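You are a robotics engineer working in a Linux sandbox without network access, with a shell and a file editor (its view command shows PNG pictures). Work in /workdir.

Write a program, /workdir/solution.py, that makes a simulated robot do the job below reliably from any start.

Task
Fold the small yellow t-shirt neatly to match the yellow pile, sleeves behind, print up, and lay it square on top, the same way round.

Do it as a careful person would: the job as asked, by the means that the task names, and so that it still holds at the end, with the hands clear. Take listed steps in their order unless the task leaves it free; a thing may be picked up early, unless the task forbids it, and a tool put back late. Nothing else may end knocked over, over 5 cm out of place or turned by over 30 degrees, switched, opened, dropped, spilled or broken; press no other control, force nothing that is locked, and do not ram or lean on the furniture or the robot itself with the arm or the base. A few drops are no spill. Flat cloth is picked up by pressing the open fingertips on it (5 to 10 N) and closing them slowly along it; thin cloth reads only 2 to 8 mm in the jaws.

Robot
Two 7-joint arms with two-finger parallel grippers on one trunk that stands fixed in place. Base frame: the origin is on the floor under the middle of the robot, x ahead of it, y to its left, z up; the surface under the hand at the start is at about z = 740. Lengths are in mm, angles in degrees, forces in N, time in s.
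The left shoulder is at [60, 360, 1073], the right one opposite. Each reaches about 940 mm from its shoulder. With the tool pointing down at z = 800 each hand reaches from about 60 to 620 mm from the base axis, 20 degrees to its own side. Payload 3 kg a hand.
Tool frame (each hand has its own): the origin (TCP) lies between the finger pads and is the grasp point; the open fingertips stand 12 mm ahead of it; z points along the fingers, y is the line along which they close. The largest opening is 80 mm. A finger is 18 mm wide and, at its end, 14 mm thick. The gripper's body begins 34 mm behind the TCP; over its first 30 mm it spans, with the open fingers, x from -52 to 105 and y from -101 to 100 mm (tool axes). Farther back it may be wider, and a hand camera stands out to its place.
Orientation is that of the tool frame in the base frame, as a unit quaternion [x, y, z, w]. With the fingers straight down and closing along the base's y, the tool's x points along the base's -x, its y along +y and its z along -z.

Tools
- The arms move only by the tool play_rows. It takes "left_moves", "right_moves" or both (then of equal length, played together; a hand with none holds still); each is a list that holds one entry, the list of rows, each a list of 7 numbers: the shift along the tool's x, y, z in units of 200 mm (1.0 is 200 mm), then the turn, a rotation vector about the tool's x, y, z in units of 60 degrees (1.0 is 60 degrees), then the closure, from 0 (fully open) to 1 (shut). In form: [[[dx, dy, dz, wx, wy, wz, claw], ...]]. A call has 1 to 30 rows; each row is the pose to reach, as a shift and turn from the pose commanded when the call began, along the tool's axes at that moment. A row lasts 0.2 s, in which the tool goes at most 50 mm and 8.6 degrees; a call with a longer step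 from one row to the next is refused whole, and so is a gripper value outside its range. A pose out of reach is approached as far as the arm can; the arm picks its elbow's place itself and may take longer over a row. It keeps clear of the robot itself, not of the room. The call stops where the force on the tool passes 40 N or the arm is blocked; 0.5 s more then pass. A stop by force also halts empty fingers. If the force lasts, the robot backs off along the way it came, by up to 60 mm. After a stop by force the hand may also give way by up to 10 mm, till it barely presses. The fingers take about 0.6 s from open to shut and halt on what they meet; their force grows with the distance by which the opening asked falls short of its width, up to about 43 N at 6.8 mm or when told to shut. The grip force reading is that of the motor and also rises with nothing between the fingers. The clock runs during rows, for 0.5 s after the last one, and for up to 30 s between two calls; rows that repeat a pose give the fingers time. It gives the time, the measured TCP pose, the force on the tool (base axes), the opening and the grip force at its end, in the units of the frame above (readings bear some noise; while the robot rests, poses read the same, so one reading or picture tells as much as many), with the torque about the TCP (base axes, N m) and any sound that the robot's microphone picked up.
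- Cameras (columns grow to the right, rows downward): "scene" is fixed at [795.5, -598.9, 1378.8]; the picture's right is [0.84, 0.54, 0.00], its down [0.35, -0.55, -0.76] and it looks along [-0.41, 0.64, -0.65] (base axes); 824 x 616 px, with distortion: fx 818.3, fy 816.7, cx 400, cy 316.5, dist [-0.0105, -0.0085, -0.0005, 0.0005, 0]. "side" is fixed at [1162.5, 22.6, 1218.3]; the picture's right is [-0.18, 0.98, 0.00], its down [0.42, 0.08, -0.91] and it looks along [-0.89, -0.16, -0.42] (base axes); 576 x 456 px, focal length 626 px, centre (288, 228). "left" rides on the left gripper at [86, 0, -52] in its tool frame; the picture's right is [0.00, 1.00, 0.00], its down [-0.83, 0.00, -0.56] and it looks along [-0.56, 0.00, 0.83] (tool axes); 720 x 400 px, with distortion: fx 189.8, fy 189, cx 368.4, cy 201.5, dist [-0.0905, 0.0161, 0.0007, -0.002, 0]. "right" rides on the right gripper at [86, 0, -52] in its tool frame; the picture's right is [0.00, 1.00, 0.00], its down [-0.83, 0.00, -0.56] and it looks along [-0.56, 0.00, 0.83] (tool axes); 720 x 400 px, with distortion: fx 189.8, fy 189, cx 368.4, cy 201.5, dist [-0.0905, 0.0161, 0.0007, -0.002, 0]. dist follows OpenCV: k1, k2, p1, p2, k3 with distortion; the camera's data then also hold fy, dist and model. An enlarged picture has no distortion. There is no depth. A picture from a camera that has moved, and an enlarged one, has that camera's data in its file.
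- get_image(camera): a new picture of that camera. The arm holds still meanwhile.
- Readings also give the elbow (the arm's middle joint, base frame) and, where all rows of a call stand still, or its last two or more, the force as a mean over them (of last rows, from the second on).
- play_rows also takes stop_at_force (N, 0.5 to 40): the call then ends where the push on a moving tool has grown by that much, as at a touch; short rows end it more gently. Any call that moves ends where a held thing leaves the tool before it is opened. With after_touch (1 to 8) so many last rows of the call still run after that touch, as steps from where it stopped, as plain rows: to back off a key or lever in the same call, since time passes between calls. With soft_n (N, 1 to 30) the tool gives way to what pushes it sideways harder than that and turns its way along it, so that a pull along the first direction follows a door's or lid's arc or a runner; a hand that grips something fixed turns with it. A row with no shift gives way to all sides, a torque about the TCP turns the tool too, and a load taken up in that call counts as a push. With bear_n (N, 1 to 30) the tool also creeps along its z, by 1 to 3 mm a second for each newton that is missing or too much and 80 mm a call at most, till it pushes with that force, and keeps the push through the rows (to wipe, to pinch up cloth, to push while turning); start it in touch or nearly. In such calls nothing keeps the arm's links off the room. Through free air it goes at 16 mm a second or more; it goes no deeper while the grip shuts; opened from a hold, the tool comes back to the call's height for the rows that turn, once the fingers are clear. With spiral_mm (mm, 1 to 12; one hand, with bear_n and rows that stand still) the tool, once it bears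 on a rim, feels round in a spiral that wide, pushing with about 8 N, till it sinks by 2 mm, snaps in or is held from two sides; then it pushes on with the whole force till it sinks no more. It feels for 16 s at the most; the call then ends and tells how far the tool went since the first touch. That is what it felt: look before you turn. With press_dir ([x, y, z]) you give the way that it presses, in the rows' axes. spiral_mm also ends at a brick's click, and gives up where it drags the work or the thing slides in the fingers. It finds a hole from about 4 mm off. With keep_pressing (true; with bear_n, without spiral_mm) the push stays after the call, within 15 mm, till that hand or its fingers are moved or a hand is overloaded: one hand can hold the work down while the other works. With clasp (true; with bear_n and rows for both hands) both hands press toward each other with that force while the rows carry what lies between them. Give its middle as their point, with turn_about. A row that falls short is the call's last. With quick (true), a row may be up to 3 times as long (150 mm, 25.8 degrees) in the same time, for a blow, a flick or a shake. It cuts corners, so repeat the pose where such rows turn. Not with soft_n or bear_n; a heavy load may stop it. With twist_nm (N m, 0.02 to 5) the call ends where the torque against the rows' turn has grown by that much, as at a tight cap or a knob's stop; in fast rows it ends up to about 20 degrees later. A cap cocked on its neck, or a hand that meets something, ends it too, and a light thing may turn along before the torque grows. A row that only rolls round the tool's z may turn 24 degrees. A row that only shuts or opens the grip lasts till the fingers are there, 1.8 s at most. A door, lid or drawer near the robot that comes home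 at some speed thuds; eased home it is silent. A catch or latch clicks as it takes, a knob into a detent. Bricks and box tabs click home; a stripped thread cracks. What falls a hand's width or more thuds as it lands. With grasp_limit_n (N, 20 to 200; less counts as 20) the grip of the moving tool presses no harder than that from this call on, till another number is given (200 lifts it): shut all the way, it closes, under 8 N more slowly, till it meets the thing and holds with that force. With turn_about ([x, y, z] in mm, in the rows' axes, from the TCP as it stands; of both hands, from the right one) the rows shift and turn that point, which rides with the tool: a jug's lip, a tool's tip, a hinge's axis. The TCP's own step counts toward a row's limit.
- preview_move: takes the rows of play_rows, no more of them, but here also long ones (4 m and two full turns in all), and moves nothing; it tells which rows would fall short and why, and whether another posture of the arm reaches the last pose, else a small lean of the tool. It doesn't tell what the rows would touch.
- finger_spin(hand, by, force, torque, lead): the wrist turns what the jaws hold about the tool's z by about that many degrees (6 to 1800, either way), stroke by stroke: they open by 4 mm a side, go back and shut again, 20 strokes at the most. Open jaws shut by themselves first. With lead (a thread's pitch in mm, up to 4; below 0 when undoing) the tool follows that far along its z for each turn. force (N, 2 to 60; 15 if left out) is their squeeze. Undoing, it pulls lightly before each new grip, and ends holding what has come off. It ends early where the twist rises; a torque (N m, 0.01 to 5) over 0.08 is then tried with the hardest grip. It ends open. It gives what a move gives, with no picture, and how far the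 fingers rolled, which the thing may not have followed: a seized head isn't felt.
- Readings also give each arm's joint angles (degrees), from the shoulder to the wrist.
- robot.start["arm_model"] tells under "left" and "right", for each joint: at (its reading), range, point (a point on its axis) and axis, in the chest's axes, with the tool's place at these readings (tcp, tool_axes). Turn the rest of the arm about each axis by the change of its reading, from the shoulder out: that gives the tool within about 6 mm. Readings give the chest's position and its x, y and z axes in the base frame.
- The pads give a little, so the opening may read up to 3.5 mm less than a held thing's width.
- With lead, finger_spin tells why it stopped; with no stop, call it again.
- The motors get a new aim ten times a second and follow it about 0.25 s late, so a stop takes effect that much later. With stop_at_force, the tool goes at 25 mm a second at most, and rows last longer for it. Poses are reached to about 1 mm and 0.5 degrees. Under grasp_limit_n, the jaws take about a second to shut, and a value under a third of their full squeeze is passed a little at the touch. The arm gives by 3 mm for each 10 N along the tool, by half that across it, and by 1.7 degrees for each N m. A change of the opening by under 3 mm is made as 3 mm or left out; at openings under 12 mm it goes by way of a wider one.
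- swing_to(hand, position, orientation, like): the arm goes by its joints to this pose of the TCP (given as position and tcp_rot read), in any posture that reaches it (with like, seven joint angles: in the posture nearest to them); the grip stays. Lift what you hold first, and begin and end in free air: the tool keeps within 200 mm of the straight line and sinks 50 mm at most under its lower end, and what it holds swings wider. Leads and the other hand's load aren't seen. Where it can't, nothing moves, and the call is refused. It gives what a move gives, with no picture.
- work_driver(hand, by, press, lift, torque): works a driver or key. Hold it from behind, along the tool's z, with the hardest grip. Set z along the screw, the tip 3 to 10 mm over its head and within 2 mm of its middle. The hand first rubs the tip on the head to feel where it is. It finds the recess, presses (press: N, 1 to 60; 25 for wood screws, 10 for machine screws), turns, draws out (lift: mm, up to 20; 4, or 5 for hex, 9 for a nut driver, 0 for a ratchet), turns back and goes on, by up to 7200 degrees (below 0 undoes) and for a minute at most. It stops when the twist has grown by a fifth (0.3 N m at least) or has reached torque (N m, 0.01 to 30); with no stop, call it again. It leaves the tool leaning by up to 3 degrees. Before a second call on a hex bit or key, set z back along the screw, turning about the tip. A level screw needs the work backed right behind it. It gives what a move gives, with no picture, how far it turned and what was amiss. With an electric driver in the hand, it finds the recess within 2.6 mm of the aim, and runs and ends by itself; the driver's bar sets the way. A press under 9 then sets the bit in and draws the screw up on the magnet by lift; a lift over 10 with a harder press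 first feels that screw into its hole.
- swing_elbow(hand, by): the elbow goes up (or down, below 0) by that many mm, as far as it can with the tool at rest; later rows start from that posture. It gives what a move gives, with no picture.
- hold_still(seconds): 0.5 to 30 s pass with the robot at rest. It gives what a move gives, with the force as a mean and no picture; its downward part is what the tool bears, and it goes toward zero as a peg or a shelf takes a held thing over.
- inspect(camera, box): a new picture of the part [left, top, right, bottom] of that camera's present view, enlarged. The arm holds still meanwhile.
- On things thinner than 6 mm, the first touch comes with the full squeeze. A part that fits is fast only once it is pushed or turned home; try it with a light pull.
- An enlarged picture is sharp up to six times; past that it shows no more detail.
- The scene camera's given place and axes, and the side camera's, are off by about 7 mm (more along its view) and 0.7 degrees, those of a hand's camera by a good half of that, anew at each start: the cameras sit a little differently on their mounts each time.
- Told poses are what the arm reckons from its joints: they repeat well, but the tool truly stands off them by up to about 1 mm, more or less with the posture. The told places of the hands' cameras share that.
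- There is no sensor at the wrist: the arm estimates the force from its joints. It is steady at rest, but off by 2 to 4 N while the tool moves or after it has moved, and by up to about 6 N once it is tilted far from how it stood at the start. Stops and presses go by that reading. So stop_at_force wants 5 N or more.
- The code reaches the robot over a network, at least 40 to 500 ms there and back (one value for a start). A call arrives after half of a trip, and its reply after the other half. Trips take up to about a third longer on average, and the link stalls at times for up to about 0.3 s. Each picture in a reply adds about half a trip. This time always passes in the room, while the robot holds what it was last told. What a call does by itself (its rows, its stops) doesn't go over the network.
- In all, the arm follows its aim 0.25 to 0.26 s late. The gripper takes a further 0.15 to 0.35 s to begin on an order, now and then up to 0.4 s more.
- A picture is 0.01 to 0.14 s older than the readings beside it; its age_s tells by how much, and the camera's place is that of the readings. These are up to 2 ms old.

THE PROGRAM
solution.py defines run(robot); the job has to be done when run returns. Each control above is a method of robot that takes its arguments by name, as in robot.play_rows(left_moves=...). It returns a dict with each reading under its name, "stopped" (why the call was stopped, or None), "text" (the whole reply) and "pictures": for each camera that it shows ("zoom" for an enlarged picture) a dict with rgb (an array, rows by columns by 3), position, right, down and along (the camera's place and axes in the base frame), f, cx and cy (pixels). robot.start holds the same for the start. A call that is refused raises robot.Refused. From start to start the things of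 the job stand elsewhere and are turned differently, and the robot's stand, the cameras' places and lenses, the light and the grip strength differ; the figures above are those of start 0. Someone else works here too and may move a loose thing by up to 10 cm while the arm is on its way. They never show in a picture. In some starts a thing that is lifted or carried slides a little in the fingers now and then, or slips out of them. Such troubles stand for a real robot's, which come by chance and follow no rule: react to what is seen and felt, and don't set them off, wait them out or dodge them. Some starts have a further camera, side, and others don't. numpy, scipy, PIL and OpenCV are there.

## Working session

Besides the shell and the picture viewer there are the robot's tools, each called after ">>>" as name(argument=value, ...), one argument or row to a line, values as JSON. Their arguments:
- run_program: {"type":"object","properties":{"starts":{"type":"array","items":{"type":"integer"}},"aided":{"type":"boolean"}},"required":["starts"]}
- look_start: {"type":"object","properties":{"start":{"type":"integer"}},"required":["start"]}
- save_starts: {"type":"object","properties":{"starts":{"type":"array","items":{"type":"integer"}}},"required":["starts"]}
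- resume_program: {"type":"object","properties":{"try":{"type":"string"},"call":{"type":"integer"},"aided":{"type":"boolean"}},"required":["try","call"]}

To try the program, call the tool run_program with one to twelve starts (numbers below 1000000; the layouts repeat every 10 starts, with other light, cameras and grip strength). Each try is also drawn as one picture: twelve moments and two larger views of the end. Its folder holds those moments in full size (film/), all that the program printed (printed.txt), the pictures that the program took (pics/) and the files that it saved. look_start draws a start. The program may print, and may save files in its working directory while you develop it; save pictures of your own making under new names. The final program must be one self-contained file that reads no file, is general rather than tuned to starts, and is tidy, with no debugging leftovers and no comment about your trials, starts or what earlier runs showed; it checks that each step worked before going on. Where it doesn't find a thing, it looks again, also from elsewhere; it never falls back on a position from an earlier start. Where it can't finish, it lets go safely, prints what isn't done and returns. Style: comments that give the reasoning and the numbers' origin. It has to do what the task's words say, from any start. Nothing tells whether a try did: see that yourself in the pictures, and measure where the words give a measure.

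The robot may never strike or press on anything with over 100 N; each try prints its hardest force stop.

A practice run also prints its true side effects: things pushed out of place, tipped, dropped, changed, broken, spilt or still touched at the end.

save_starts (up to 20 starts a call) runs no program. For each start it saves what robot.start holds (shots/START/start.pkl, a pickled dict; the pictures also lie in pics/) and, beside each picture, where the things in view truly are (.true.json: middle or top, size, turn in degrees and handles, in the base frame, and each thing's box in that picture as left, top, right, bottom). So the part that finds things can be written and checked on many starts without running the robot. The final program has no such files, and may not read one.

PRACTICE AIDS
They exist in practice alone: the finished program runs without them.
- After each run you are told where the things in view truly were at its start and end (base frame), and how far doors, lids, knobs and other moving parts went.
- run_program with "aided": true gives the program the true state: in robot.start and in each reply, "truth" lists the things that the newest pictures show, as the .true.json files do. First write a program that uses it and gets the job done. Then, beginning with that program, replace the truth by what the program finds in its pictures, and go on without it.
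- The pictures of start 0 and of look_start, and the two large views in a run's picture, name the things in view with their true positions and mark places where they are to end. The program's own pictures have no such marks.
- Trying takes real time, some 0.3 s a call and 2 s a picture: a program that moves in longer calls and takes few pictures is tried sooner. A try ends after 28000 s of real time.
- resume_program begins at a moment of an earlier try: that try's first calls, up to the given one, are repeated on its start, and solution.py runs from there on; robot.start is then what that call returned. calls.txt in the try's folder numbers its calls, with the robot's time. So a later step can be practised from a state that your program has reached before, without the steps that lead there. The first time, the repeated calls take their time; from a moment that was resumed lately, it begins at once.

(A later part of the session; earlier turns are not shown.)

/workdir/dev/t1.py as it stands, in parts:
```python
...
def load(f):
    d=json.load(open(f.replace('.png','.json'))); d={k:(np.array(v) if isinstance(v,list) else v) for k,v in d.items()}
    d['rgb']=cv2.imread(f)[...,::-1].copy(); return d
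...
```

```bash
cd /workdir; sed -n 700,1100p dev/main.py
```

```text
        log('corner', hand, end)  #D
        self.arms.move(**{OTHER[hand]: [self.arms.rise(OTHER[hand]), parked(OTHER[hand])]})
        self.arms.pinch({hand: self.arms.stance(hand, end + 22 * inward, inward, 45)}, 60)

    def trail(self, hand):
        """Let the shirt hang from one hand, trail it onto the table and give a view of its tail."""
        arms, other = self.arms, OTHER[hand]
        cost, end, way = self.room.plan_trail(hand, self.shirt)
        log('trail', hand, cost, end, deg(way))  #D
        start = end - 480 * way
        # Jaws that close along the way leave the cloth free to lie down on either face.
        yaw = arms.stance(hand, (start + end) / 2, way)[1]
        yaw = min((yaw - 180, yaw, yaw + 180), key=lambda y: abs(y - deg(end - SHOULDER[hand])))
        over = arms.place(hand) + 0.6 * (self.shirt - arms.place(hand))
        over = SHOULDER[hand] + unit(over - SHOULDER[hand]) * min(abs(over - SHOULDER[hand]), 830)
        target = end - 340 * way
        arms.move((48, 48, 48, 48, 44), **{
            hand: [to(), to(arms.place(hand) + 0.3 * (over - arms.place(hand)), max(arms.height(hand), 200)),
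                   to(over, 560, (yaw + arms.yaw(hand)) / 2, 0), to(start, 530, yaw), to(end - 70 * way, 90), to(end)],
            other: [to(gap=80), arms.rise(other), parked(other), to(), viewing(other, target - 100 * way, 480),
                    viewing(other, target - 40 * way, 480)]})
        return self.snap(other, target, 260)

    def take_ends(self, hand):
        """Hand the shirt on from tail to tail, until the hands hold its longest stretch."""
        arms = self.arms
        for turn in range(5):
            top = self.trail(hand)
            spots = top.places[self.shirt_in(top)]
            end, inward = tip(spots, np.abs(spots - arms.place(hand)))
            length = abs(end - arms.place(hand))
            log('TAIL', turn, length); top.mark(end); top.text('%.0f' % length); save('tail', top.draw)  #D
            if self.room.pinch_cost(OTHER[hand], end + 22 * inward) > 3 * FEASIBLE:
                raise Mishap('the tail lies out of reach')
            self.shirt = (end + arms.place(hand)) / 2
            hand = OTHER[hand]
            arms.pinch({hand: arms.stance(hand, end + 22 * inward, inward, 45)}, 60)
            # From a sleeve to the far hem corner is 500, from the collar to the hem 460 at most;
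            # the grip and the rise to the hand use up about 40.
            if length > 440:
                break
        return length

    def lay(self, span, shape, sequel):
        """Lift the shirt by both hands and lay it down, the hands sinking as fast as they travel."""
        arms, depth = self.arms, shape.imag.max()
        cost, middle, leftward, back, travel = self.room.plan_lay(span, shape, sequel)
        log('lay', cost, middle, deg(leftward), deg(back), travel)  #D

        def stop(behind, height, lean=0, gap=0):
            place = middle + behind * back
            return place + span / 2 * leftward, place - span / 2 * leftward, height, lean, gap

        held = (arms.place('left') + arms.place('right')) / 2
        over = held + 0.3 * (middle + travel * back - held)
        half = unit(unit(arms.place('left') - arms.place('right')) + leftward) * span / 2
        stops = [(over + half, over - half, 0.6 * depth + 40, 0, 0), stop(travel, depth + 60),
                 stop(travel, min(depth + 10, travel)), stop(70, 65, 10 * back), stop(0, 28, 20 * back),
                 stop(0, 28, 20 * back, 56), stop(-20, 34, 20 * back, 56), stop(-20, 150, 0, 56)]
        arms.carry(stops, (48, 48, 25, 34, 25, 25, 25, 48))
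        self.shirt = middle + 0.45 * min(depth, travel) * back
        return middle, leftward, back

    def lay_by_ends(self, length):
        """Laid by its longest stretch, the shirt shows a corner 300 deep.  That corner and the
        nearer end are a sleeve and the hem corner under it; take these two."""
        room, span = self.room, 0.96 * min(length, 460)

        def either_way(a, b):
            return np.minimum(room.pair_cost(a, b), room.pair_cost(b, a))

        def sequel(put):
            costs = [either_way(put(s * 100 + 280j), put(s * (span / 2 - 10) + 0j)) for s in (1, -1)]
            return np.minimum(*costs) + 0.4 * np.minimum(np.maximum(*costs), FEASIBLE)

        shape = np.array([span / 2, 0, -span / 2, 160 + 150j, 150j, -160 + 150j, 100 + 305j, -100 + 305j])
        middle, leftward, back = self.lay(span, shape, sequel)
        top = self.look(middle + 140 * back, 300, 500)
        cloth = self.shirt_in(top)
        spots = top.places[cloth]
        apex, apex_in = tip(spots, dot(spots, back))
        outward = leftward * np.sign(dot(apex - middle, leftward))
        end, end_in = tip(spots, dot(spots, outward) - 0.7 * np.abs(dot(spots - middle, back)))
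        grips = [(apex + 22 * apex_in, apex_in), (end + 22 * end_in, end_in)]
        apex_hand = min(HANDS, key=lambda h: room.pair_cost(*(grips[0][0], grips[1][0])[::SIDE[h]]))
        cost = float(either_way(grips[0][0], grips[1][0]))
        log('DIAG depth', dot(apex - middle, back), 'along', dot(apex - middle, leftward), 'apart', abs(apex - end), 'cost', cost, apex_hand); top.mark(apex); top.mark(end); top.text('d%.0f a%.0f c%.1f' % (dot(apex - middle, back), abs(apex - end), cost)); save('diag', top.draw)  #D
        if dot(apex - middle, back) < 200 or cost > 2 * FEASIBLE:
            self.take_corner(top, cloth & (np.abs(top.places - apex) < 200))
            return None
        self.pinch_pair(dict(zip((apex_hand, OTHER[apex_hand]), grips)), 60, 30)
        return apex_hand

    def pinch_pair(self, grips, gap, slack=0):
        """Pinch with both hands; grips gives each one's place and the line along which it closes."""
        line = grips['left'][0] - grips['right'][0]
        turn = deg(1j / line)
        self.arms.pinch({hand: self.arms.stance(hand, *grips[hand], slack, turn, -8 * SIDE[hand] * unit(line))
                         for hand in HANDS}, gap)

    def lay_by_side(self, sleeve_hand):
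        """Hung by a sleeve's tip and the hem corner under it, the whole shirt unfurls."""
        sleeve, hem = SLEEVE_TIP + 8 - 18j, HEM_CORNER - 16 - 14j
        span = min(abs(sleeve - hem), abs(self.arms.place('left') - self.arms.place('right')) + 40)

        def hanging(z):
            z = (z - (sleeve + hem) / 2) / unit(sleeve - hem)
            return SIDE[sleeve_hand] * z.real + 1j * z.imag

        def sequel(put):
            near, far = (self.room.pair_cost(*[put(hanging(u + 88j * s)) for u in (60, 345)][::SIDE[sleeve_hand]])
                         for s in (1, -1))
            return 0.5 * near + 0.2 * np.minimum(far, FEASIBLE)

        return self.lay(span, hanging(np.append(FLAT, [200, 275 + 150j, 275 - 150j, 402])), sequel)[2]

    # -- folding

    def fold_sides(self, back):
        """Look at the laid shirt and take it by a crease, if it lies flat enough, else by a side.

        Gives the hand at the collar's end and the side to which the shirt's back looks.
        """
        room = self.room
        for attempt in range(4):
            top = self.look(self.shirt, 320, 520)
            cloth = self.shirt_in(top)
            spots = top.places[cloth]
            frame, miss = top.fit(cloth, FLAT, [Frame(spots.mean() - 185 * axis, axis) for axis in cis(np.arange(0, 360, 30))])
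            outline = top.filled(frame(FLAT))
            overlap = (outline & cloth).sum() / (outline | cloth).sum()
            outside = top.outside(cloth)
            neck = np.abs(top.read(outside, frame(mirrored([2 + 15j, -3 + 56j, 8 + 90j])))).mean()
            bands = [band for band in top.bands(cloth) if abs(band.origin - frame(BAND)) < 45]
            local = frame.local(spots)
            smooth = int(np.sign(dot(1j * frame.axis, back)))
            sides = {}
            for side in (smooth, -smooth):
                own = local if side > 0 else np.conj(local)
                corners = [own[np.argmax(dot(own, way) - 3 * np.maximum(np.abs(own - corner) - 70, 0))]
                           for corner, way in ((SLEEVE_TIP, unit(-0.3 + 1j)), (CUFF_END, unit(1.5 + 1j)), (HEM_CORNER, unit(1 + 1j)))]
                errors = np.abs(np.array(corners) - [SLEEVE_TIP, CUFF_END, HEM_CORNER])
                sides[side] = corners, max(errors[0], errors[2])
                log('  side', side, np.array(corners), errors)  #D
            log('FLAT', frame.origin, deg(frame.axis), 'miss', miss, 'iou', overlap, 'neck', neck, 'up', len(bands), 'smooth', smooth); top.poly(frame(FLAT)); top.text('iou%.2f n%.0f e%.0f/%.0f' % (overlap, neck, sides[smooth][1], sides[-smooth][1]))  #D

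            def put(z, side):
                return frame(z if side > 0 else np.conj(z))

            def pair(a, b, side):
                a, b = put(a, side), put(b, side)
                return min((float(room.pair_cost(*(a, b)[::SIDE[hand]], 1j * frame.axis)), hand) for hand in HANDS)

            options = []
            flat = overlap > 0.85 and neck < 9 and min(error for _, error in sides.values()) < 40
            for side, ((sleeve, cuff, hem), error) in sides.items():
                curled = 0 if side == smooth else 3
                if flat and bands:
                    cost, hand = pair(60 + 88j, 345 + 80j, side)
                    options.append((cost + curled, 'crease', side, hand))
                if flat and not bands and error < 60:
                    cost, hand = pair((sleeve + cuff) / 2, hem, side)
                    options.append((cost + 2 * curled, 'flap', side, hand))
                if overlap > 0.68 and error < 70 and attempt < 3:
                    cost, hand = pair(sleeve - 18j, hem - 14j, side)
                    options.append((cost + curled + 8, 'lay', side, hand))
            log('  options', options)  #D
            if not options or min(options)[0] > 8 + 2 * FEASIBLE:
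                save('flat', top.draw)  #D
                self.take_corner(top, cloth)
                return None
            _, action, side, hand = min(options)
            top.text('%s %d %s' % (action, side, hand), 1)  #D
            sleeve, cuff, hem = sides[side][0]
            across = 1j * side * frame.axis
            if action == 'lay':
                save('flat', top.draw)  #D
                self.pinch_pair({hand: (put(sleeve + 8 - 18j, side), across),
                                 OTHER[hand]: (put(hem - 16 - 14j, side), across)}, 56, 25)
                back = self.lay_by_side(hand)
                continue
            # The smooth edge tells where the middle is at the hem, the print where it is at the chest.
            low, high = edges(local, 345)
            hem_middle = high - 150 if smooth > 0 else low + 150
            if action == 'crease':
                chest_middle = frame.local(bands[0].origin).imag
                places = [frame(60 + 1j * (0.6 * chest_middle + side * 90)), frame(345 + 1j * (hem_middle + side * 82))]
                [top.mark(p) for p in places]; save('flat', top.draw)  #D
                self.pinch_pair({hand: (places[0], across), OTHER[hand]: (places[1], across)}, 50)
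                return hand, across
            save('flat', top.draw)  #D
            # Mirror cuff and hem corner about the crease.  The pinch uses up cloth, which pulls
            # the crease about 12 farther in.
            cuff, hem = (sleeve + cuff) / 2 - 12j, hem - 16 - 10j
            self.turn_flap({hand: (put(cuff, side), put(cuff.real + 1j * (2 * 101 - cuff.imag), side)),
                            OTHER[hand]: (put(hem, side), put(hem.real - 4 + 1j * (2 * (side * hem_middle + 92) - hem.imag), side))}, across)
            top = self.look(frame(200), 280, 460)
            local = frame.local(top.places[self.shirt_in(top)])
            places = [frame(u + 1j * edges(local, u)[max(side, 0)]) - 6 * across for u in (60, 345)]
            log('FLAP', [side * frame.local(p).imag + 6 for p in places], 'hem middle', side * hem_middle); top.poly(frame(FLAT)); [top.mark(p) for p in places]; save('flap', top.draw)  #D
            self.pinch_pair({hand: (places[0], across), OTHER[hand]: (places[1], across)}, 50)
            return hand, -across
        return None

    def turn_flap(self, moves, across):
        """Turn a side over like a page.  The arc is flattened so that it doesn't drag the body."""
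        self.pinch_pair({hand: (start, across) for hand, (start, _) in moves.items()}, 42)
        ways = {}
        for hand, (start, end) in moves.items():
            arc = cis(np.arange(30, 181, 30))
            ways[hand] = [to(start + (end - start) * (1 - a.real) / 2, 24 - 4 * a.real + 0.31 * abs(end - start) * a.imag) for a in arc]
            ways[hand] += [to(gap=40), to(end - 25 * across), to(end - 30 * across, 150)]
        self.arms.move((25,) * 8 + (48,), **ways)

    def drape(self, collar_hand, behind, widths):
        """Lay the free side down, then go back over it with the held crease, so that the print is up.

        `behind` is where the shirt's back will look as it hangs; widths are the strip's at the
        collar's hand and at the hem's.  Gives the strip's frame.
        """
        arms = self.arms
        left, right = arms.place('left'), arms.place('right')
        side, span = np.sign(dot(behind, 1j * (left - right))), abs(left - right)
        cost, middle, leftward = self.room.plan_drape(span, collar_hand, side)
        log('drape', cost, middle, deg(leftward), side, collar_hand)  #D
        across = 1j * side * leftward
        extra = dict(zip((collar_hand, OTHER[collar_hand]), np.array(widths) - 180))

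        def stop(s, height, share=0, lean=0, gap=0):
            return (*(middle + SIDE[hand] * span / 2 * leftward + (s + share * extra[hand]) * across for hand in HANDS),
                    height, -lean * across, gap)

        over = (left + right) / 2 + 0.4 * (self.shirt - (left + right) / 2)
        half = unit(3 * unit(left - right) + leftward) * span / 2
        # The free side is 240 deep at the hem and 335 at the sleeve.  It lands on the way out and
        # is drawn straight; on the way back the hands keep just slack enough not to drag it.
        arms.carry([(over + half, over - half, 260, 0, 0), stop(170, 390), stop(120, 300), stop(-105, 140), stop(0, 165),
                    stop(90, 100, 0.5, 10), stop(125, 48, 1, 12), stop(155, 38, 1, 20), stop(155, 38, 1, 20, 40),
                    stop(195, 38, 1, 20, 40), stop(195, 150, 1, 0, 40)], (45, 40) + (30,) * 8 + (48,))
        self.shirt, to_collar = middle + 90 * across, SIDE[collar_hand] * leftward
        return Frame(self.shirt + (span / 2 + 60) * to_collar, -to_collar), across

    def measure_strip(self, planned):
        """The strip's frame (from its print), its edges along its length, and its print's slant."""
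        top = self.look(planned(200), 250, 430, 10)
        cloth = self.shirt_in(top)
        spots, bands = top.places[cloth], top.bands(cloth)
        if not bands:
            save('strip', top.draw)  #D
            raise Mishap('the print is not up')
        local = planned.local(spots)
        us = np.arange(60, 340, 20)
        slope = np.polyfit(us, [edges(local, u).mean() for u in us], 1)[0]
        axis = planned.axis * unit(1 + 1j * slope)
        frame = Frame(bands[0].origin - BAND * axis, axis)
        local = frame.local(spots)
        sides = np.array([edges(local, u) for u in (35, 80, 130, 200, 280, 370)])
        slant = deg((bands[0].axis / axis) ** 2) / 2
        ends = np.percentile(local.real, [0.1, 99.9])
        log('STRIP', frame.origin, deg(axis), 'planned', planned.origin, deg(planned.axis), 'slant', slant, 'ends', ends, 'sides', sides.T.round().tolist(), 'width', np.diff(sides).T); top.poly(frame(mirrored([-13 + 90j, 402 + 90j]))); top.poly(planned(mirrored([-13 + 90j, 402 + 90j])), (0, 255, 255)); top.text(str(np.diff(sides).T[0].round())); save('strip', top.draw)  #D
        return frame, sides, slant, ends

    def stack(self, frame, sides, slant):
        """Take the strip across its middle and trail it onto the pile, hem half under."""
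        arms, pile, floor = self.arms, self.room.pile, self.room.pile_height
        # Along the lettering, so that a sheared strip hangs square; 20 in from its edges.
        left, right = (frame(200 + 1j * v * cis(slant)) for v in (sides[3, 0] + 20, sides[3, 1] - 20))
        leftward, half, middle = unit(left - right), abs(left - right) / 2, (left + right) / 2
        log('waist cost', float(self.room.waist_cost(left, right)))  #D
        # The cameras look outward, where there is room for them.
        arms.pinch({hand: (place, deg(leftward / 1j) - 90 * SIDE[hand], -14 * SIDE[hand] * leftward)
                    for hand, place in zip(HANDS, (left, right))}, 50, 2)
        final = -1j * pile.axis

        def stop(u, height, gap=0):
            return pile(u) + half * final, pile(u) - half * final, floor + height, 0, gap

        turned = half * leftward * (final / leftward) ** 0.25
        arms.carry([(left, right, 110, 0, 0), (middle + turned, middle - turned, floor + 250, 0, 0), stop(-125, 255)], (35,), 14)
        self.film()  #D
        arms.carry([stop(-130, 233), stop(-110, 201), stop(0, 98), stop(82, 38), stop(82, 32), stop(82, 32, 45),
                    stop(102, 32, 45), stop(102, 120, 45)], (22,) * 7 + (40,), 14)
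        self.shirt = pile.origin

    def film(self):  #D
        for cam in ('scene', 'side'):  #D
            if cam in self.robot.start.get('pictures', {}): save(cam, self.robot.get_image(camera=cam)['pictures'][cam]['rgb'])  #D

    def check_stack(self):
        pile = self.room.pile
        top = self.look(pile.origin, 190, 420, self.room.pile_height + 18)
        cloth = top.cloth()
        local = pile.local(top.places[cloth])
        box = np.percentile(local.real, [0.1, 99.9]), np.percentile(local.imag, [0.1, 99.9])
        log('END', box, [(pile.local(b.origin), deg((b.axis / pile.axis) ** 2) / 2) for b in top.bands(cloth)]); top.poly(pile(FOLDED)); save('end', top.draw); self.film()  #D
        return True

    # -- the whole

    def attempt(self, first):
        arms = self.arms
        if not arms.holding:
            self.survey(0)
            if first:
                self.take_heap()
        while arms.reading['t'] < TIME_LIMIT:
            if not arms.holding:
                top = self.look(self.shirt, 320, 520)
                self.take_corner(top, self.shirt_in(top))
            sleeve_hand = self.lay_by_ends(self.take_ends(min(arms.holding)))
            crease = sleeve_hand and self.fold_sides(self.lay_by_side(sleeve_hand))
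            if crease:
                planned, across = self.drape(*crease, (184, 164))
                frame, sides, slant, ends = self.measure_strip(planned)
                self.room.put_pile(*self.find_pile(self.room.pile.origin))
                self.stack(frame, sides, slant)
                return self.check_stack()
        return False

    def let_go(self):
        arms = self.arms
        arms.move(**{hand: [to(gap=80), arms.rise(hand), parked(hand)] for hand in HANDS})


def run(robot):
    job, done = Job(robot), False
    for attempt in range(12):
        try:
            done = job.attempt(attempt == 0)
        except SystemExit: return  #D
        except Mishap as mishap:
            print('Starting over:', mishap)
            job.arms.take_stock()
            log('MISHAP', mishap)  #D
        if done or job.arms.reading['t'] > TIME_LIMIT:
            break
    job.let_go()
    print('The shirt lies folded on the pile.' if done else 'Not done: the shirt is not folded and on the pile.')
```

```bash
cd /workdir; grep -h "^pile" runs/011_start*/log.txt | awk '!s[$2]++' | head -14; ls runs/011_start67 runs/011_start67/film; cat dev/mock.py; cat dev/armfit.py | head -70
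```

```text
pile (386.43-169.77j) -175.99 3.09 31.5
pile (386.43-169.93j) -176.03 3.15 31.5
pile (386.41-169.77j) -176.16 3.11 31.5
pile (388.84-43.58j) 177.34 4.09 31.5
pile (386.2-47.38j) 175.95 3.93 31.5
pile (370.61+3.06j) 175.1 2.49 31.5
pile (387.2+4.22j) 176.3 2.42 31.5
pile (427.6-58.75j) -173.53 2.43 31.5
pile (375.69-228.26j) 179.63 2.69 31.5
pile (355.94+20.65j) -177.23 2.92 31.5
pile (383.06-196.88j) -177.21 2.95 31.5
pile (382.12-171.78j) -175.46 2.48 31.5
pile (382.11-171.67j) -175.53 2.47 31.5
pile (372.67+2.42j) 175.2 3.12 31.5
runs/011_start67:
calls.txt
film
film.png
log.txt
pics
printed.txt
solution.py
v01_pile.jpg
v02_room.jpg
v03_heap.jpg
v04_tail.jpg
v05_tail.jpg
v06_tail.jpg
v07_tail.jpg
v08_tail.jpg
v09_tail.jpg
v10_diag.jpg
v11_tail.jpg
v12_tail.jpg
v13_tail.jpg
v14_tail.jpg
v15_tail.jpg
v16_diag.jpg
v17_flat.jpg
v18_flat.jpg

runs/011_start67/film:
00_0s.png
01_18s.png
02_39s.png
03_67s.png
04_88s.png
05_111s.png
06_145s.png
07_173s.png
08_217s.png
09_257s.png
10_305s.png
11_344s.png
"""Kinematic dry run: real survey pictures, drawn shirts."""
import sys, os, time; sys.path.insert(0,'/workdir/dev')
S=int(sys.argv[1]); FACE=int(sys.argv[2]); CASE=int(sys.argv[3])
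os.makedirs(f'/workdir/w/mock{S}',exist_ok=True); os.chdir(f'/workdir/w/mock{S}'); os.system('rm -f *.jpg')
import numpy as np, cv2, pickle, vis
import main as M
from main import cis, deg, unit
from scipy.spatial.transform import Rotation as Rot
D=f'/workdir/runs/009_start{S}/pics/'
class Robot:
    class Refused(Exception): pass
    def __init__(s):
        s.start=pickle.load(open(f'/workdir/shots/{S%10}/start.pkl','rb')); s.r={k:v for k,v in s.start.items() if k!='pictures'}; s.start=dict(s.r)
        s.polys=[]; s.real=True; s.tr=[]
    def play_rows(s,**kw):
        r=dict(s.r); P={}
        for k,(rows,) in kw.items():
            h=k[:-6]; R=Rot.from_quat(r[h+'_tcp_rot']); p=np.array(r[h+'_position']); rows=np.array(rows); assert len(rows)<=30
            a=np.vstack([np.zeros(7),rows]); assert np.linalg.norm(np.diff(a[:,:3],axis=0),axis=1).max()*200<=50.01,(h,np.linalg.norm(np.diff(a[:,:3],axis=0),axis=1)*200)
            W=Rot.from_rotvec(a[:,3:6]*60,degrees=True); assert np.degrees((W[:-1].inv()*W[1:]).magnitude()).max()<8.6
            P[h]=(p+R.apply(rows[:,:3]*200),(R*W[1:]).as_matrix()[:,:,2])
            r[h+'_position']=list(P[h][0][-1]); r[h+'_tcp_rot']=list((R*W[-1]).as_quat()); r[h+'_width']=max(5,80*(1-rows[-1,6])); r[h+'_wrist_force']=[0,0,7]
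        for h in M.HANDS:
            if h not in P: P[h]=(np.tile(r[h+'_position'],(len(rows),1)),np.tile(Rot.from_quat(r[h+'_tcp_rot']).as_matrix()[:,2],(len(rows),1)))
        Z={}
        for h,(p,z) in P.items():
            lean=unit(z[:,0]+1j*z[:,1])*np.degrees(np.arccos(np.clip(-z[:,2],-1,1))); o=M.overstretch(h,p[:,0]+1j*p[:,1],p[:,2]-740,lean)
            if o.max()>10: M.log('   !!REACH',h,o.max(),p[o.argmax()])
            f=p-207*z; Z[h]=f[:,0]+1j*f[:,1]
        c=M.clash_cost(Z['left'],Z['right'])
        if c.max()>4: M.log('   !!CLASH',178-11*np.log(c.max()),c.argmax(),P['left'][0][c.argmax()],P['right'][0][c.argmax()])
        r['t']+=.2*len(rows)+.7; s.r=r; return r
    def get_image(s,camera): return dict(pictures={camera:vis.load(D+dict(left='002_left.png',right='003_right.png')[camera])})
    def inspect(s,camera,box):
        if s.real: return dict(pictures=dict(zoom=vis.load(D+s.real_name)))
        R=Rot.from_quat(s.r[camera+'_tcp_rot']).as_matrix(); A=R@M.CAMERA_AXES.T
        p=dict(position=np.array(s.r[camera+'_position'])+R@M.CAMERA_AT,right=A[:,0],down=A[:,1],along=A[:,2],f=300,cx=500,cy=400)
        im=np.full((800,1000,3),(125,138,142),np.uint8)
        for P,col in s.polys: cv2.fillPoly(im,[vis.project(p,np.column_stack([P.real,P.imag,np.full(len(P),744)])).round().astype(np.int32)],col)
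        p['rgb']=im; return dict(pictures=dict(zoom=p))
rb=Robot(); Y=(200,175,50); RED=(220,90,50); BANDP=M.mirrored([108+50j,136+50j]); DRAW=[]
def wrap(cls,name,pre=None,post=None):
    f=getattr(cls,name)
    def g(self,*a,**k):
        if pre: pre(self,*a,**k)
        t=time.time(); r=f(self,*a,**k)
        if post: post(self,r,*a,**k)
        if time.time()-t>.4 and cls is M.Room: M.log('   cpu',name,time.time()-t)
        return r
    setattr(cls,name,g)
def real(name):
    def f(self,*a,**k): rb.real=True; rb.real_name=name
    return f
def fake(self,*a,**k): rb.real=False
import glob; ZN=os.path.basename(glob.glob(D+'*zoom.png')[0]); wrap(M.Job,'find_pile',real(ZN),fake); wrap(M.Job,'take_heap',real('003_right.png'),fake); wrap(M.Job,'check_stack',real(ZN),fake)
n=[0]
def trail(self,r,hand,start):
    c,end,way=r; n[0]+=1; L=400 if n[0]<3 else 455; rb.polys=[(end-way*np.array([0,200+70j,L,200-70j]),Y)]; DRAW.append((rb.polys[0][0],(255,255,255)))
wrap(M.Room,'plan_trail',None,trail)
st={}
def lay(self,r,span,shape,sequel):
    c,mid,e,back,travel=r; put=lambda z: mid+e*z.real+back*z.imag
    if len(shape)<10: rb.polys=[(put(np.array([span/2+15,CASE*100+300j,-span/2-15,-10j])),Y)]; DRAW.append((rb.polys[0][0],(0,0,255)))
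    else:
        P=put(shape[:len(M.FLAT)]); F=M.Frame(0,unit((P[7]+P[8])/2-(P[0]+P[-1])/2)); F.origin=(P[0]+P[-1])/2-2*F.axis; st['F']=F
        rb.polys=[(P,Y)]+[(F(BANDP),RED)]*FACE; DRAW.append((P,(255,0,0)))
wrap(M.Room,'plan_lay',None,lay)
def flap(self,r,moves,across):
    F=st['F']; z=M.FLAT.copy(); s=np.sign(M.dot(across,1j*F.axis)); z=z.real+1j*s*np.minimum(s*z.imag,88); rb.polys=[(F(z),Y)]
wrap(M.Job,'turn_flap',None,flap)
def drape(self,r,*a):
    F=r[0]; rb.polys=[(F(M.mirrored([-10+90j,402+82j])),Y),(F(BANDP),RED)]; DRAW.append((rb.polys[0][0],(0,255,255)))
wrap(M.Job,'drape',None,drape); wrap(M.Room,'plan_drape')
J=[]; wrap(M.Job,'let_go',lambda self: J.append(self))
t=time.time(); M.run(rb); print(S,'cpu %.1f robot %.0f'%(time.time()-t,rb.r['t']))
m=J[0].room.map
for P,c in DRAW: m.poly(P,c)
cv2.imwrite('plan.png',cv2.resize(m.draw[80:290,30:300,::-1],None,fx=2,fy=2))
import pickle,glob,collections,re,numpy as np
np.set_printoptions(precision=1,suppress=True,linewidth=200)
D=[]
for f in glob.glob('/workdir/runs/009_*/prev.pkl'): D+=pickle.load(open(f,'rb'))
SH=dict(left=np.array([60.,360,1073]),right=np.array([60.,-360,1073]))
def unit(v): return v/np.linalg.norm(v)
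def skel(h,p,R):
    z=R[:,2]; f=p-207*z; d=SH[h]-f; w=f+88*unit(d-(d@z)*z)
    d=w-SH[h]; L=np.linalg.norm(d); a=(326.6**2-392.8**2+L*L)/(2*L); up=unit(np.array([0,0,1.])-d[2]*d/L/L)
    e=SH[h]+a*d/L+np.sqrt(max(326.6**2-a*a,0))*up
    return e,w,f,L
def pts(h,p,R):
    e,w,f,L=skel(h,p,R); z=R[:,2]
    lin=lambda a,b,n: a+np.linspace(0,1,n)[:,None]*(b-a)
    return dict(fore=lin(e,w,12),wrist=lin(w,f,3),hand=lin(f-40*z,p-110*z,4),body=lin(p-65*z-70*R[:,1],p-65*z+70*R[:,1],5))
X=[];Y=[];N=[]
for tag,P,r in D:
    t=r['text']
    if t.startswith('REF'): continue
    bad={}
    for m in re.finditer(r'(left|right) hand would fall short: row ([\d, ]+) \(row (\d+): ([^;]*);',t): bad[m[1]]=(int(m[3])-1,m[4])
    n=len(next(iter(P.values()))); first=min([v[0] for v in bad.values()]+[n]); why=[v[1] for v in bad.values() if v[0]==first]
    if tag=='pair':
        for i in range(max(0,min(first,n-1)-1),min(first+1,n)):
            y=i==first
            if y and not any('other arm' in w for w in why): continue
            A=pts('left',P['left'][i][0][:3],P['left'][i][1]);B=pts('right',P['right'][i][0][:3],P['right'][i][1])
            X.append({(a,b):np.linalg.norm(A[a][:,None]-B[b][None],axis=-1).min() for a in A for b in B});Y.append(y)
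    for h in P:
        for i in range(max(0,min(first,n-1)-1),min(first+1,n)):
            w=bad[h][1] if h in bad and bad[h][0]==i else 'ok'
            if i==first and w=='ok' or 'other arm' in w: continue
            q,R=P[h][i]; e,wr,f,L=skel(h,q[:3],R); N.append((w,L,h,q,wr,f,R))
Y=np.array(Y); keys=list(X[0]); M=np.array([[x[k] for k in keys] for x in X])
print(len(Y),Y.sum())
for j,k in enumerate(keys): print(k,np.percentile(M[~Y,j],[0,.3,1,3]))
names=['fore','wrist','hand','body']
from scipy.optimize import differential_evolution
def cl(r): return (M-np.array([r[names.index(a)]+r[names.index(b)] for a,b in keys])).min(1)
o=differential_evolution(lambda r:np.logaddexp(0,cl(r)*np.where(Y,1,-1)/5).clip(0,5).sum(),[(20,110)]*4,seed=0); print(o.x,o.fun)
c=cl(o.x)
for lo in range(-40,70,10): m=(c>=lo)&(c<lo+10); print(lo,m.sum(),Y[m].sum())
print((c>=70).sum(),Y[c>=70].sum())
for lo in range(120,420,20):
    s=[re.sub(r' at its end.*|the arm ','',n[0]) for n in N if lo<=n[1]<lo+20]; print(lo,dict(collections.Counter(s)))
for n in N:
    if n[0]!='ok' and n[1]>240: print(n[0][:30],round(n[1]),n[2],n[3].round(),n[4].round())
```

```bash
cd /workdir; python3 -c "
import pickle,numpy as np
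s=pickle.load(open('shots/0/start.pkl','rb'))
for h in ('left','right'):
    m=s['arm_model'][h]
    print(h, m.keys() if hasattr(m,'keys') else type(m))
    print(m)
"; grep -n "TEXT" runs/011_start*/log.txt | cut -c1-420 | head -30
```

```text
left dict_keys(['at', 'range', 'point', 'axis', 'slides', 'tcp', 'tool_axes'])
{'at': [21.58, 1.87, 6.41, 118.51, -0.26, 59.62, 28.14], 'range': [[-164.0, 164.0], [-99.0, 99.0], [-164.0, 164.0], [6.0, 174.0], [-164.0, 164.0], [-33.0, 179.0], [-209.0, 119.0]], 'point': [[60.0, 360.0, 0.0], [60.0, 360.0, 0.0], [69.6, 356.2, 315.8], [142.4, 317.5, 313.2], [471.6, 142.1, 190.2], [471.6, 142.1, 190.2], [549.3, 100.7, 83.3]], 'axis': [[0.0, 0.0, -1.0], [0.3677, 0.9299, 0.0], [-0.0303, 0.012, -0.9995], [0.4691, 0.8831, -0.0036], [-0.7611, 0.4064, 0.5055], [0.4712, 0.882, 0.0003], [-0.0003, -0.0002, 1.0]], 'slides': [False, False, False, False, False, False, False], 'tcp': [549.3, 100.7, -16.7], 'tool_axes': [[-1.0, -0.0005, -0.0003], [-0.0005, 1.0, 0.0002], [0.0003, 0.0002, -1.0]]}
right dict_keys(['at', 'range', 'point', 'axis', 'slides', 'tcp', 'tool_axes'])
{'at': [-0.23, -21.32, 3.83, 139.56, 1.55, 61.76, 2.58], 'range': [[-164.0, 164.0], [-99.0, 99.0], [-164.0, 164.0], [6.0, 174.0], [-164.0, 164.0], [-33.0, 179.0], [-209.0, 119.0]], 'point': [[60.0, -360.0, 0.0], [60.0, -360.0, 0.0], [-54.9, -359.5, 294.4], [21.8, -354.3, 324.3], [398.6, -335.0, 215.0], [398.6, -335.0, 215.0], [486.4, -331.1, 108.0]], 'axis': [[0.0, 0.0, 1.0], [0.0041, 1.0, 0.0], [-0.3635, 0.0015, 0.9316], [-0.0582, 0.998, -0.0243], [0.8798, 0.0398, -0.4737], [-0.0455, 0.999, -0.0005], [-0.0006, -0.0006, -1.0]], 'slides': [False, False, False, False, False, False, False], 'tcp': [486.4, -331.1, 8.0], 'tool_axes': [[-1.0, -0.0004, 0.0006], [-0.0004, 1.0, -0.0006],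 [-0.0006, -0.0006, -1.0]]}
runs/011_start60/log.txt:86:   TEXT ['left hand out of reach, approached as far as the arm can: row 17 (row 17: the arm would meet the other arm; short by 7.0 mm and 0.0 degrees)', "left joints allow a turn about the tool's z of: [160.0, 0.0]", "right joints allow a turn about the tool's z of: [10.0, -130.0]"]
runs/011_start61/log.txt:44:   TEXT ['right hand out of reach, approached as far as the arm can: row 14 (row 14: joint 1 at its end (1 is at the shoulder); short by 16.0 mm and 2.0 degrees)', "left joints allow a turn about the tool's z of: [90.0, -260.0]", "right joints allow a turn about the tool's z of: [80.0, -240.0]"]
runs/011_start61/log.txt:70:   TEXT ['right hand out of reach, approached as far as the arm can: row 4 (row 4: joint 1 at its end (1 is at the shoulder); short by 25.0 mm and 0.0 degrees)', "left joints allow a turn about the tool's z of: [210.0, -150.0]", "right joints allow a turn about the tool's z of: [60.0, -260.0]"]
runs/011_start61/log.txt:76:   TEXT ['right hand out of reach, approached as far as the arm can: row 2 (row 2: joint 1 at its end (1 is at the shoulder); short by 35.0 mm and 0.0 degrees)', "left joints allow a turn about the tool's z of: [220.0, -150.0]", "right joints allow a turn about the tool's z of: [60.0, -260.0]"]
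runs/011_start61/log.txt:82:   TEXT ['right hand out of reach, approached as far as the arm can: row 2 (row 2: joint 1 at its end (1 is at the shoulder); short by 34.0 mm and 0.0 degrees)', "left joints allow a turn about the tool's z of: [220.0, -150.0]", "right joints allow a turn about the tool's z of: [60.0, -260.0]"]
runs/011_start61/log.txt:88:   TEXT ['right hand out of reach, approached as far as the arm can: row 2 (row 2: joint 1 at its end (1 is at the shoulder); short by 33.0 mm and 0.0 degrees)', "left joints allow a turn about the tool's z of: [220.0, -150.0]", "right joints allow a turn about the tool's z of: [60.0, -260.0]"]
runs/011_start61/log.txt:94:   TEXT ['right hand out of reach, approached as far as the arm can: row 2 (row 2: joint 1 at its end (1 is at the shoulder); short by 32.0 mm and 0.0 degrees)', "left joints allow a turn about the tool's z of: [220.0, -150.0]", "right joints allow a turn about the tool's z of: [60.0, -260.0]"]
runs/011_start61/log.txt:100:   TEXT ['right hand out of reach, approached as far as the arm can: row 2 (row 2: joint 1 at its end (1 is at the shoulder); short by 31.0 mm and 0.0 degrees)', "left joints allow a turn about the tool's z of: [220.0, -150.0]", "right joints allow a turn about the tool's z of: [60.0, -260.0]"]
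runs/011_start61/log.txt:106:   TEXT ['right hand out of reach, approached as far as the arm can: row 2 (row 2: joint 1 at its end (1 is at the shoulder); short by 30.0 mm and 0.0 degrees)', "left joints allow a turn about the tool's z of: [220.0, -150.0]", "right joints allow a turn about the tool's z of: [60.0, -260.0]"]
runs/011_start61/log.txt:112:   TEXT ['right hand out of reach, approached as far as the arm can: row 2 (row 2: joint 1 at its end (1 is at the shoulder); short by 29.0 mm and 0.0 degrees)', "left joints allow a turn about the tool's z of: [220.0, -150.0]", "right joints allow a turn about the tool's z of: [60.0, -260.0]"]
runs/011_start61/log.txt:118:   TEXT ['right hand out of reach, approached as far as the arm can: row 2 (row 2: joint 1 at its end (1 is at the shoulder); short by 28.0 mm and 0.0 degrees)', "left joints allow a turn about the tool's z of: [220.0, -150.0]", "right joints allow a turn about the tool's z of: [60.0, -260.0]"]
runs/011_start61/log.txt:124:   TEXT ['right hand out of reach, approached as far as the arm can: row 2 (row 2: joint 1 at its end (1 is at the shoulder); short by 27.0 mm and 0.0 degrees)', "left joints allow a turn about the tool's z of: [220.0, -150.0]", "right joints allow a turn about the tool's z of: [60.0, -260.0]"]
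runs/011_start61/log.txt:130:   TEXT ['right hand out of reach, approached as far as the arm can: row 2 (row 2: joint 1 at its end (1 is at the shoulder); short by 20.0 mm and 0.0 degrees)', "left joints allow a turn about the tool's z of: [220.0, -150.0]", "right joints allow a turn about the tool's z of: [60.0, -260.0]"]
runs/011_start62/log.txt:14:   TEXT ['right hand out of reach, approached as far as the arm can: row 22 (row 22: the arm would meet the other arm; short by 12.0 mm and 1.0 degrees)', "left joints allow a turn about the tool's z of: [240.0, 0.0]", "right joints allow a turn about the tool's z of: [90.0, 0.0]"]
runs/011_start62/log.txt:20:   TEXT ['right hand out of reach, approached as far as the arm can: row 15 (row 15: the arm would meet the other arm; short by 12.0 mm and 2.0 degrees)', "left joints allow a turn about the tool's z of: [250.0, -10.0]", "right joints allow a turn about the tool's z of: [90.0, -250.0]"]
runs/011_start62/log.txt:26:   TEXT ["left joints allow a turn about the tool's z of: [250.0, -110.0]", "right joints allow a turn about the tool's z of: [100.0, -240.0]", 'stops so far: 1, the hardest at 40 N', 'stopped in row 21 (right hand): the force on the tool passed its limit at 40 N (the readings are from after the stop) (hand on the other arm); the commanded pose is now the measured one']
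runs/011_start62/log.txt:32:   TEXT ["left joints allow a turn about the tool's z of: [250.0, -110.0]", "right joints allow a turn about the tool's z of: [100.0, -240.0]", 'stops so far: 2, the hardest at 40 N', 'stopped in row 22 (left hand): the force on the tool passed its limit at 40 N (the readings are from after the stop); the commanded pose is now the measured one']
runs/011_start62/log.txt:38:   TEXT ["left joints allow a turn about the tool's z of: [260.0, -110.0]", "right joints allow a turn about the tool's z of: [100.0, -240.0]", 'stops so far: 3, the hardest at 40 N', 'stopped in row 22 (left hand): the force on the tool passed its limit at 40 N (the readings are from after the stop) (hand on the other arm); the commanded pose is now the measured one']
runs/011_start62/log.txt:44:   TEXT ["left joints allow a turn about the tool's z of: [250.0, -110.0]", "right joints allow a turn about the tool's z of: [100.0, -240.0]", 'stops so far: 4, the hardest at 40 N', 'stopped in row 22 (right hand): the force on the tool passed its limit at 40 N (the readings are from after the stop) (hand on the other arm); the commanded pose is now the measured one']
runs/011_start62/log.txt:50:   TEXT ["left joints allow a turn about the tool's z of: [260.0, -110.0]", "right joints allow a turn about the tool's z of: [100.0, -240.0]", 'stops so far: 5, the hardest at 46 N', 'stopped in row 23 (left hand): the force on the tool passed its limit at 46 N (the readings are from after the stop) (hand on the other arm); the commanded pose is now the measured one']
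runs/011_start62/log.txt:56:   TEXT ["left joints allow a turn about the tool's z of: [260.0, -110.0]", "right joints allow a turn about the tool's z of: [100.0, -240.0]", 'stops so far: 6, the hardest at 46 N', 'stopped in row 23 (left hand): the force on the tool passed its limit at 46 N (the readings are from after the stop) (hand on the other arm); the commanded pose is now the measured one']
runs/011_start62/log.txt:62:   TEXT ["left joints allow a turn about the tool's z of: [250.0, -110.0]", "right joints allow a turn about the tool's z of: [100.0, -240.0]", 'stops so far: 7, the hardest at 46 N', 'stopped in row 22 (right hand): the force on the tool passed its limit at 40 N (the readings are from after the stop); the commanded pose is now the measured one']
runs/011_start62/log.txt:68:   TEXT ["left joints allow a turn about the tool's z of: [250.0, -110.0]", "right joints allow a turn about the tool's z of: [100.0, -240.0]", 'stops so far: 8, the hardest at 46 N', 'stopped in row 21 (left hand): the force on the tool passed its limit at 40 N (the readings are from after the stop) (hand on the other arm); the commanded pose is now the measured one']
runs/011_start62/log.txt:74:   TEXT ["left joints allow a turn about the tool's z of: [250.0, -110.0]", "right joints allow a turn about the tool's z of: [100.0, -240.0]", 'stops so far: 9, the hardest at 46 N', 'stopped in row 22 (left hand): the force on the tool passed its limit at 40 N (the readings are from after the stop) (hand on the other arm); the commanded pose is now the measured one']
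runs/011_start62/log.txt:80:   TEXT ["left joints allow a turn about the tool's z of: [250.0, -110.0]", "right joints allow a turn about the tool's z of: [100.0, -240.0]", 'stops so far: 10, the hardest at 46 N', 'stopped in row 21 (left hand): the force on the tool passed its limit at 40 N (the readings are from after the stop) (hand on the other arm); the commanded pose is now the measured one']
runs/011_start64/log.txt:21:   TEXT ['right hand out of reach, approached as far as the arm can: row 16 (row 16: the arm would meet the other arm; short by 17.0 mm and 7.0 degrees)', "left joints allow a turn about the tool's z of: [240.0, -100.0]", "right joints allow a turn about the tool's z of: [80.0, -250.0]"]
runs/011_start64/log.txt:27:   TEXT ['right hand out of reach, approached as far as the arm can: row 8 (row 8: the arm would meet the other arm; short by 12.0 mm and 2.0 degrees)', "left joints allow a turn about the tool's z of: [250.0, 0.0]", "right joints allow a turn about the tool's z of: [90.0, -240.0]"]
runs/011_start64/log.txt:33:   TEXT ["left joints allow a turn about the tool's z of: [260.0, -110.0]", "right joints allow a turn about the tool's z of: [110.0, -230.0]", 'stops so far: 1, the hardest at 43 N', 'stopped in row 14 (left hand): the force on the tool passed its limit at 43 N (the readings are from after the stop) (hand on the other arm); the commanded pose is now the measured one']
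runs/011_start64/log.txt:39:   TEXT ['right hand out of reach, approached as far as the arm can: row 9 (row 9: the arm would meet the other arm; short by 12.0 mm and 2.0 degrees)', "left joints allow a turn about the tool's z of: [250.0, 0.0]", "right joints allow a turn about the tool's z of: [90.0, -240.0]", 'stops so far: 1, the hardest at 43 N']
runs/011_start64/log.txt:45:   TEXT ["left joints allow a turn about the tool's z of: [250.0, -110.0]", "right joints allow a turn about the tool's z of: [100.0, -240.0]", 'stops so far: 2, the hardest at 43 N', 'stopped in row 12 (right hand): the force on the tool passed its limit at 40 N (the readings are from after the stop) (hand on the other arm); the commanded pose is now the measured one']
```

```bash
cd /workdir; python3 -c "
import pickle,numpy as np
np.set_printoptions(precision=0,suppress=True,linewidth=200)
D=pickle.load(open('runs/009_start40/joints.pkl','rb'))
print(type(D),len(D))
for d in D[:40]: print(d)
" | cut -c1-260; sed -n 1,45p runs/011_start61/log.txt | cut -c1-200
```

```text
<class 'list'> 7
{'stopped': None, 'text': "t: 34.5\nleft_position: [450.6, 450.2, 1070.1]\nleft_tcp_rot: [0.383, 0.924, 0.001, 0.0]\nleft_wrist_force: [0.8, -1.1, 1.9]\nleft_moment: [-0.19, 0.03, 0.07]\nleft_width: 0.0\nleft_grip_force: 25.8\nleft_joint angles: [12.1, -27.9, 
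{'stopped': None, 'text': "t: 35.7\nleft_position: [450.5, 449.2, 1069.3]\nleft_tcp_rot: [0.383, 0.924, 0.0, -0.001]\nleft_wrist_force: [0.3, -1.1, 2.1]\nleft_moment: [-0.16, -0.01, 0.04]\nleft_width: 0.0\nleft_grip_force: 25.7\nleft_joint angles: [12.1, -27.9
{'stopped': None, 'text': "t: 37.6\nleft_position: [450.2, 449.3, 1069.4]\nleft_tcp_rot: [0.382, 0.924, 0.001, -0.001]\nleft_wrist_force: [1.0, -0.8, 3.7]\nleft_moment: [-0.14, 0.0, -0.04]\nleft_width: 0.0\nleft_grip_force: 25.5\nleft_joint angles: [12.1, -28.
{'stopped': None, 'text': "t: 38.6\nleft_position: [450.3, 449.3, 1069.4]\nleft_tcp_rot: [0.382, 0.924, 0.001, -0.001]\nleft_wrist_force: [1.0, -1.0, 3.9]\nleft_moment: [-0.11, 0.01, -0.03]\nleft_width: 0.0\nleft_grip_force: 25.4\nleft_joint angles: [12.1, -27
{'stopped': None, 'text': "t: 40.5\nleft_position: [450.6, 449.4, 1069.7]\nleft_tcp_rot: [0.382, 0.924, 0.001, 0.0]\nleft_wrist_force: [0.0, -1.9, 1.9]\nleft_moment: [-0.09, -0.04, 0.1]\nleft_width: 0.0\nleft_grip_force: 25.5\nleft_joint angles: [12.1, -27.9, 
{'stopped': None, 'text': "t: 41.9\nleft_position: [450.1, 450.1, 1069.9]\nleft_tcp_rot: [0.382, 0.924, 0.002, 0.001]\nleft_wrist_force: [0.4, -0.5, 2.7]\nleft_moment: [-0.21, -0.04, 0.0]\nleft_width: 0.0\nleft_grip_force: 25.7\nleft_joint angles: [12.0, -28.0
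{'stopped': None, 'text': "t: 43.3\nleft_position: [450.1, 449.7, 1069.4]\nleft_tcp_rot: [0.383, 0.924, 0.001, 0.0]\nleft_wrist_force: [-0.7, -0.8, 2.8]\nleft_moment: [-0.07, -0.17, 0.0]\nleft_width: 0.0\nleft_grip_force: 26.3\nleft_joint angles: [12.0, -28.0,
  t=1.6 (5 rows) L [ 545.  233. 1186.] y-15 w79.9 F[ 1.2  0.5 -0.6] R [ 545. -234. 1185.] y15 w79.9 F[-0.8  0.5 -1.4]
  t=3.9 (5 rows) L [ 698.  260. 1206.] y-9 w79.9 F[ 0.7 -1.5  0.5] R [ 697. -261. 1207.] y9 w79.9 F[ 1.  -0.1 -0.1]
survey 5.16
  t=8.4 (10 rows) R [ 440.   21. 1066.] y45 w79.9 F[-0.2  0.6 -0.7] L [ 430.  480. 1070.] y0 w79.9 F[ 0.1  0.  -0.4]
   truth {'top_z': 841.0, 'own_corners': [[665.0, -61.0, 747.0], [692.0, -62.0, 741.0], [760.0, -127.0, 741.0], [666.0, 55.0, 741.0]], 'lies_open': 0.21, 'neck': [740.0, -16.0, 741.0]}
pile (388.84-43.58j) 177.34 4.09 31.5
  t=11.1 (6 rows) R [ 634.  -61. 1110.] y28 w79.9 F[ 1.   1.4 -0.4] L [ 430.  480. 1070.] y0 w79.9 F[ 0.6  0.5 -0.2]
   truth {'top_z': 841.0, 'own_corners': [[665.0, -61.0, 747.0], [692.0, -62.0, 741.0], [760.0, -127.0, 741.0], [666.0, 55.0, 741.0]], 'lies_open': 0.21, 'neck': [740.0, -16.0, 741.0]}
  t=17.6 (11 rows) R [649. -49. 835.] y28 w4.8 F[ 0.9  0.5 -0.3] L [ 430.  480. 1070.] y0 w79.9 F[-0.1  0.6  0.1]
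trail right 0.4 (725-181j) -70.0
  t=24.6 (30 rows) R [662.  -6. 956.] y20 w4.6 F[ 1.5 -0.2 -0.2] L [ 579.  291. 1124.] y-10 w79.9 F[ 1.5 -1.   0.1]
  t=26.6 (6 rows) R [ 725. -182.  830.] y20 w4.6 F[ 0.5  0.5 -0.9] L [ 654.  155. 1146.] y-19 w79.9 F[ 0.2  0.1 -0.4]
   truth {'top_z': 837.0, 'own_corners': [[749.0, -112.0, 761.0], [692.0, -58.0, 745.0], [728.0, -51.0, 741.0], [553.0, -5.0, 742.0]], 'lies_open': 0.29, 'neck': [708.0, 30.0, 742.0]}
TAIL 0 245.63
  t=30.8 (16 rows) L [574. -17. 755.] y56 w59.1 F[ 0.7 -0.8  3.5]
  t=34.0 (3 rows) L [574. -16. 766.] y56 w3.4 F[ 1.   0.1 -0.4]
trail left 0.07 (701+369j) 84.0
  t=41.5 (30 rows) L [684. 211. 925.] y-6 w3.4 F[ 0.  -1.  -0.2] R [ 591. -164. 1141.] y21 w79.8 F[ 0.  -0.1 -0.3]
  t=43.2 (5 rows) L [702. 369. 831.] y-6 w3.4 F[-0.1 -0.7 -0.5] R [ 617.  -35. 1167.] y30 w79.8 F[ 0.8  0.3 -0.9]
   truth {'top_z': 837.0, 'own_corners': [[700.0, 118.0, 748.0], [611.0, -69.0, 752.0], [749.0, -8.0, 741.0], [699.0, 371.0, 818.0]], 'lies_open': 0.52, 'neck': [749.0, 222.0, 743.0]}
TAIL 1 448.56
  t=46.8 (13 rows) R [613. -49. 755.] y-2 w59.5 F[1.2 0.7 3.4]
  t=49.1 (3 rows) R [613. -49. 767.] y-2 w3.9 F[ 0.1  0.5 -2.1]
lay 1.81 (532+262j) 24.0 -66.0 335.0
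  t=56.3 (30 rows) L [728. 349. 768.] y-60 w3.4 F[ 0.3  0.1 -0.2] R [336. 174. 768.] y-56 w3.9 F[1.  0.6 0.1]
  t=59.5 (5 rows) L [721. 368. 890.] y-60 w56.0 F[-0.2 -0.2 -0.5] R [327. 192. 890.] y-56 w56.3 F[ 0.   0.1 -0.3]
  t=63.5 (16 rows) L [ 639.  114. 1168.] y-23 w79.9 F[0.3 0.2 0.4] R [ 429. -480. 1070.] y0 w56.3 F[ 0.4  1.9 -0.6]
   truth {'top_z': 768.0, 'own_corners': [[559.0, 83.0, 742.0], [314.0, 164.0, 750.0], [558.0, -65.0, 750.0], [740.0, 363.0, 741.0]], 'lies_open': 0.72, 'neck': [740.0, 118.0, 742.0]}
DIAG depth 305.48 along -111.44 apart 328.83 cost 1.39 right
  t=68.4 (18 rows) L [341. 173. 757.] y-78 w59.8 F[-1.  -0.1  8.4] R [557. -40. 755.] y-5 w59.4 F[0.  1.2 3. ]
  t=72.0 (3 rows) L [340. 172. 769.] y-78 w4.9 F[ 1.7 -2.8 -0.8] R [556. -40. 768.] y-5 w3.8 F[-0.5  2.2 -1.6]
lay 1.07 (369+338j) 64.0 -26.0 482.48
  t=79.2 (30 rows) L [ 759.  315. 1085.] y-149 w4.8 F[-0.2 -1.5  0.1] R [ 628.   43. 1086.] y-76 w3.8 F[ 1.6  2.3 -1. ]
  t=85.5 (21 rows) L [417. 482. 890.] y-149 w55.6 F[-1.1 -0.2  0.1] R [285. 211. 890.] y-76 w56.4 F[-0.7  0.8  0.1]
  t=90.0 (19 rows) L [ 618.  234. 1186.] y-13 w79.0 F[ 1.  -0.2 -0.5] R [ 429. -480. 1069.] y0 w56.4 F[0.7 1.9 0.2]
   truth {'top_z': 776.0, 'own_corners': [[582.0, 416.0, 742.0], [419.0, 495.0, 742.0], [287.0, 196.0, 748.0], [732.0, 170.0, 747.0]], 'lies_open': 0.83, 'neck': [493.0, 97.0, 742.0]}
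  side -1 [ 93.9+234.3j 216.6+146.8j 340.6+116.3j] [11.3 70.1 70. ]
  side 1 [102.9+220.7j 216.7+149.6j 388. +111.4j] [27.6 68.4 41. ]
FLAT (491.74+102.89j) 85.66 miss 13.737731 iou 0.86 neck 3.3148563 up 1 smooth -1
  options [(11.428967893034434, 'lay', 1, 'right')]
   MISS left 154.97 [422.8+481.2j  14.   +0.j  -94.3  +0.j   -0.5  -7.j   56.   +0.j ]
   MISS right 175.71 [298.1+228.9j  14.   +0.j   85.7  +0.j    0.5  +7.j   56.   +0.j ]
  t=94.4 (23 rows) L [447. 450. 904.] y-84 w58.9 F[ 0.6 -1.2 -0.5] R [318. 125. 894.] y73 w56.4 F[-1.2  0.1 -0.2]
   TEXT ['right hand out of reach, approached as far as the arm can: row 14 (row 14: joint 1 at its end (1 is at the shoulder); short by 16.0 mm and 2.0 degrees)', "left joints allow a turn about the 
MISHAP the left arm fell short
```

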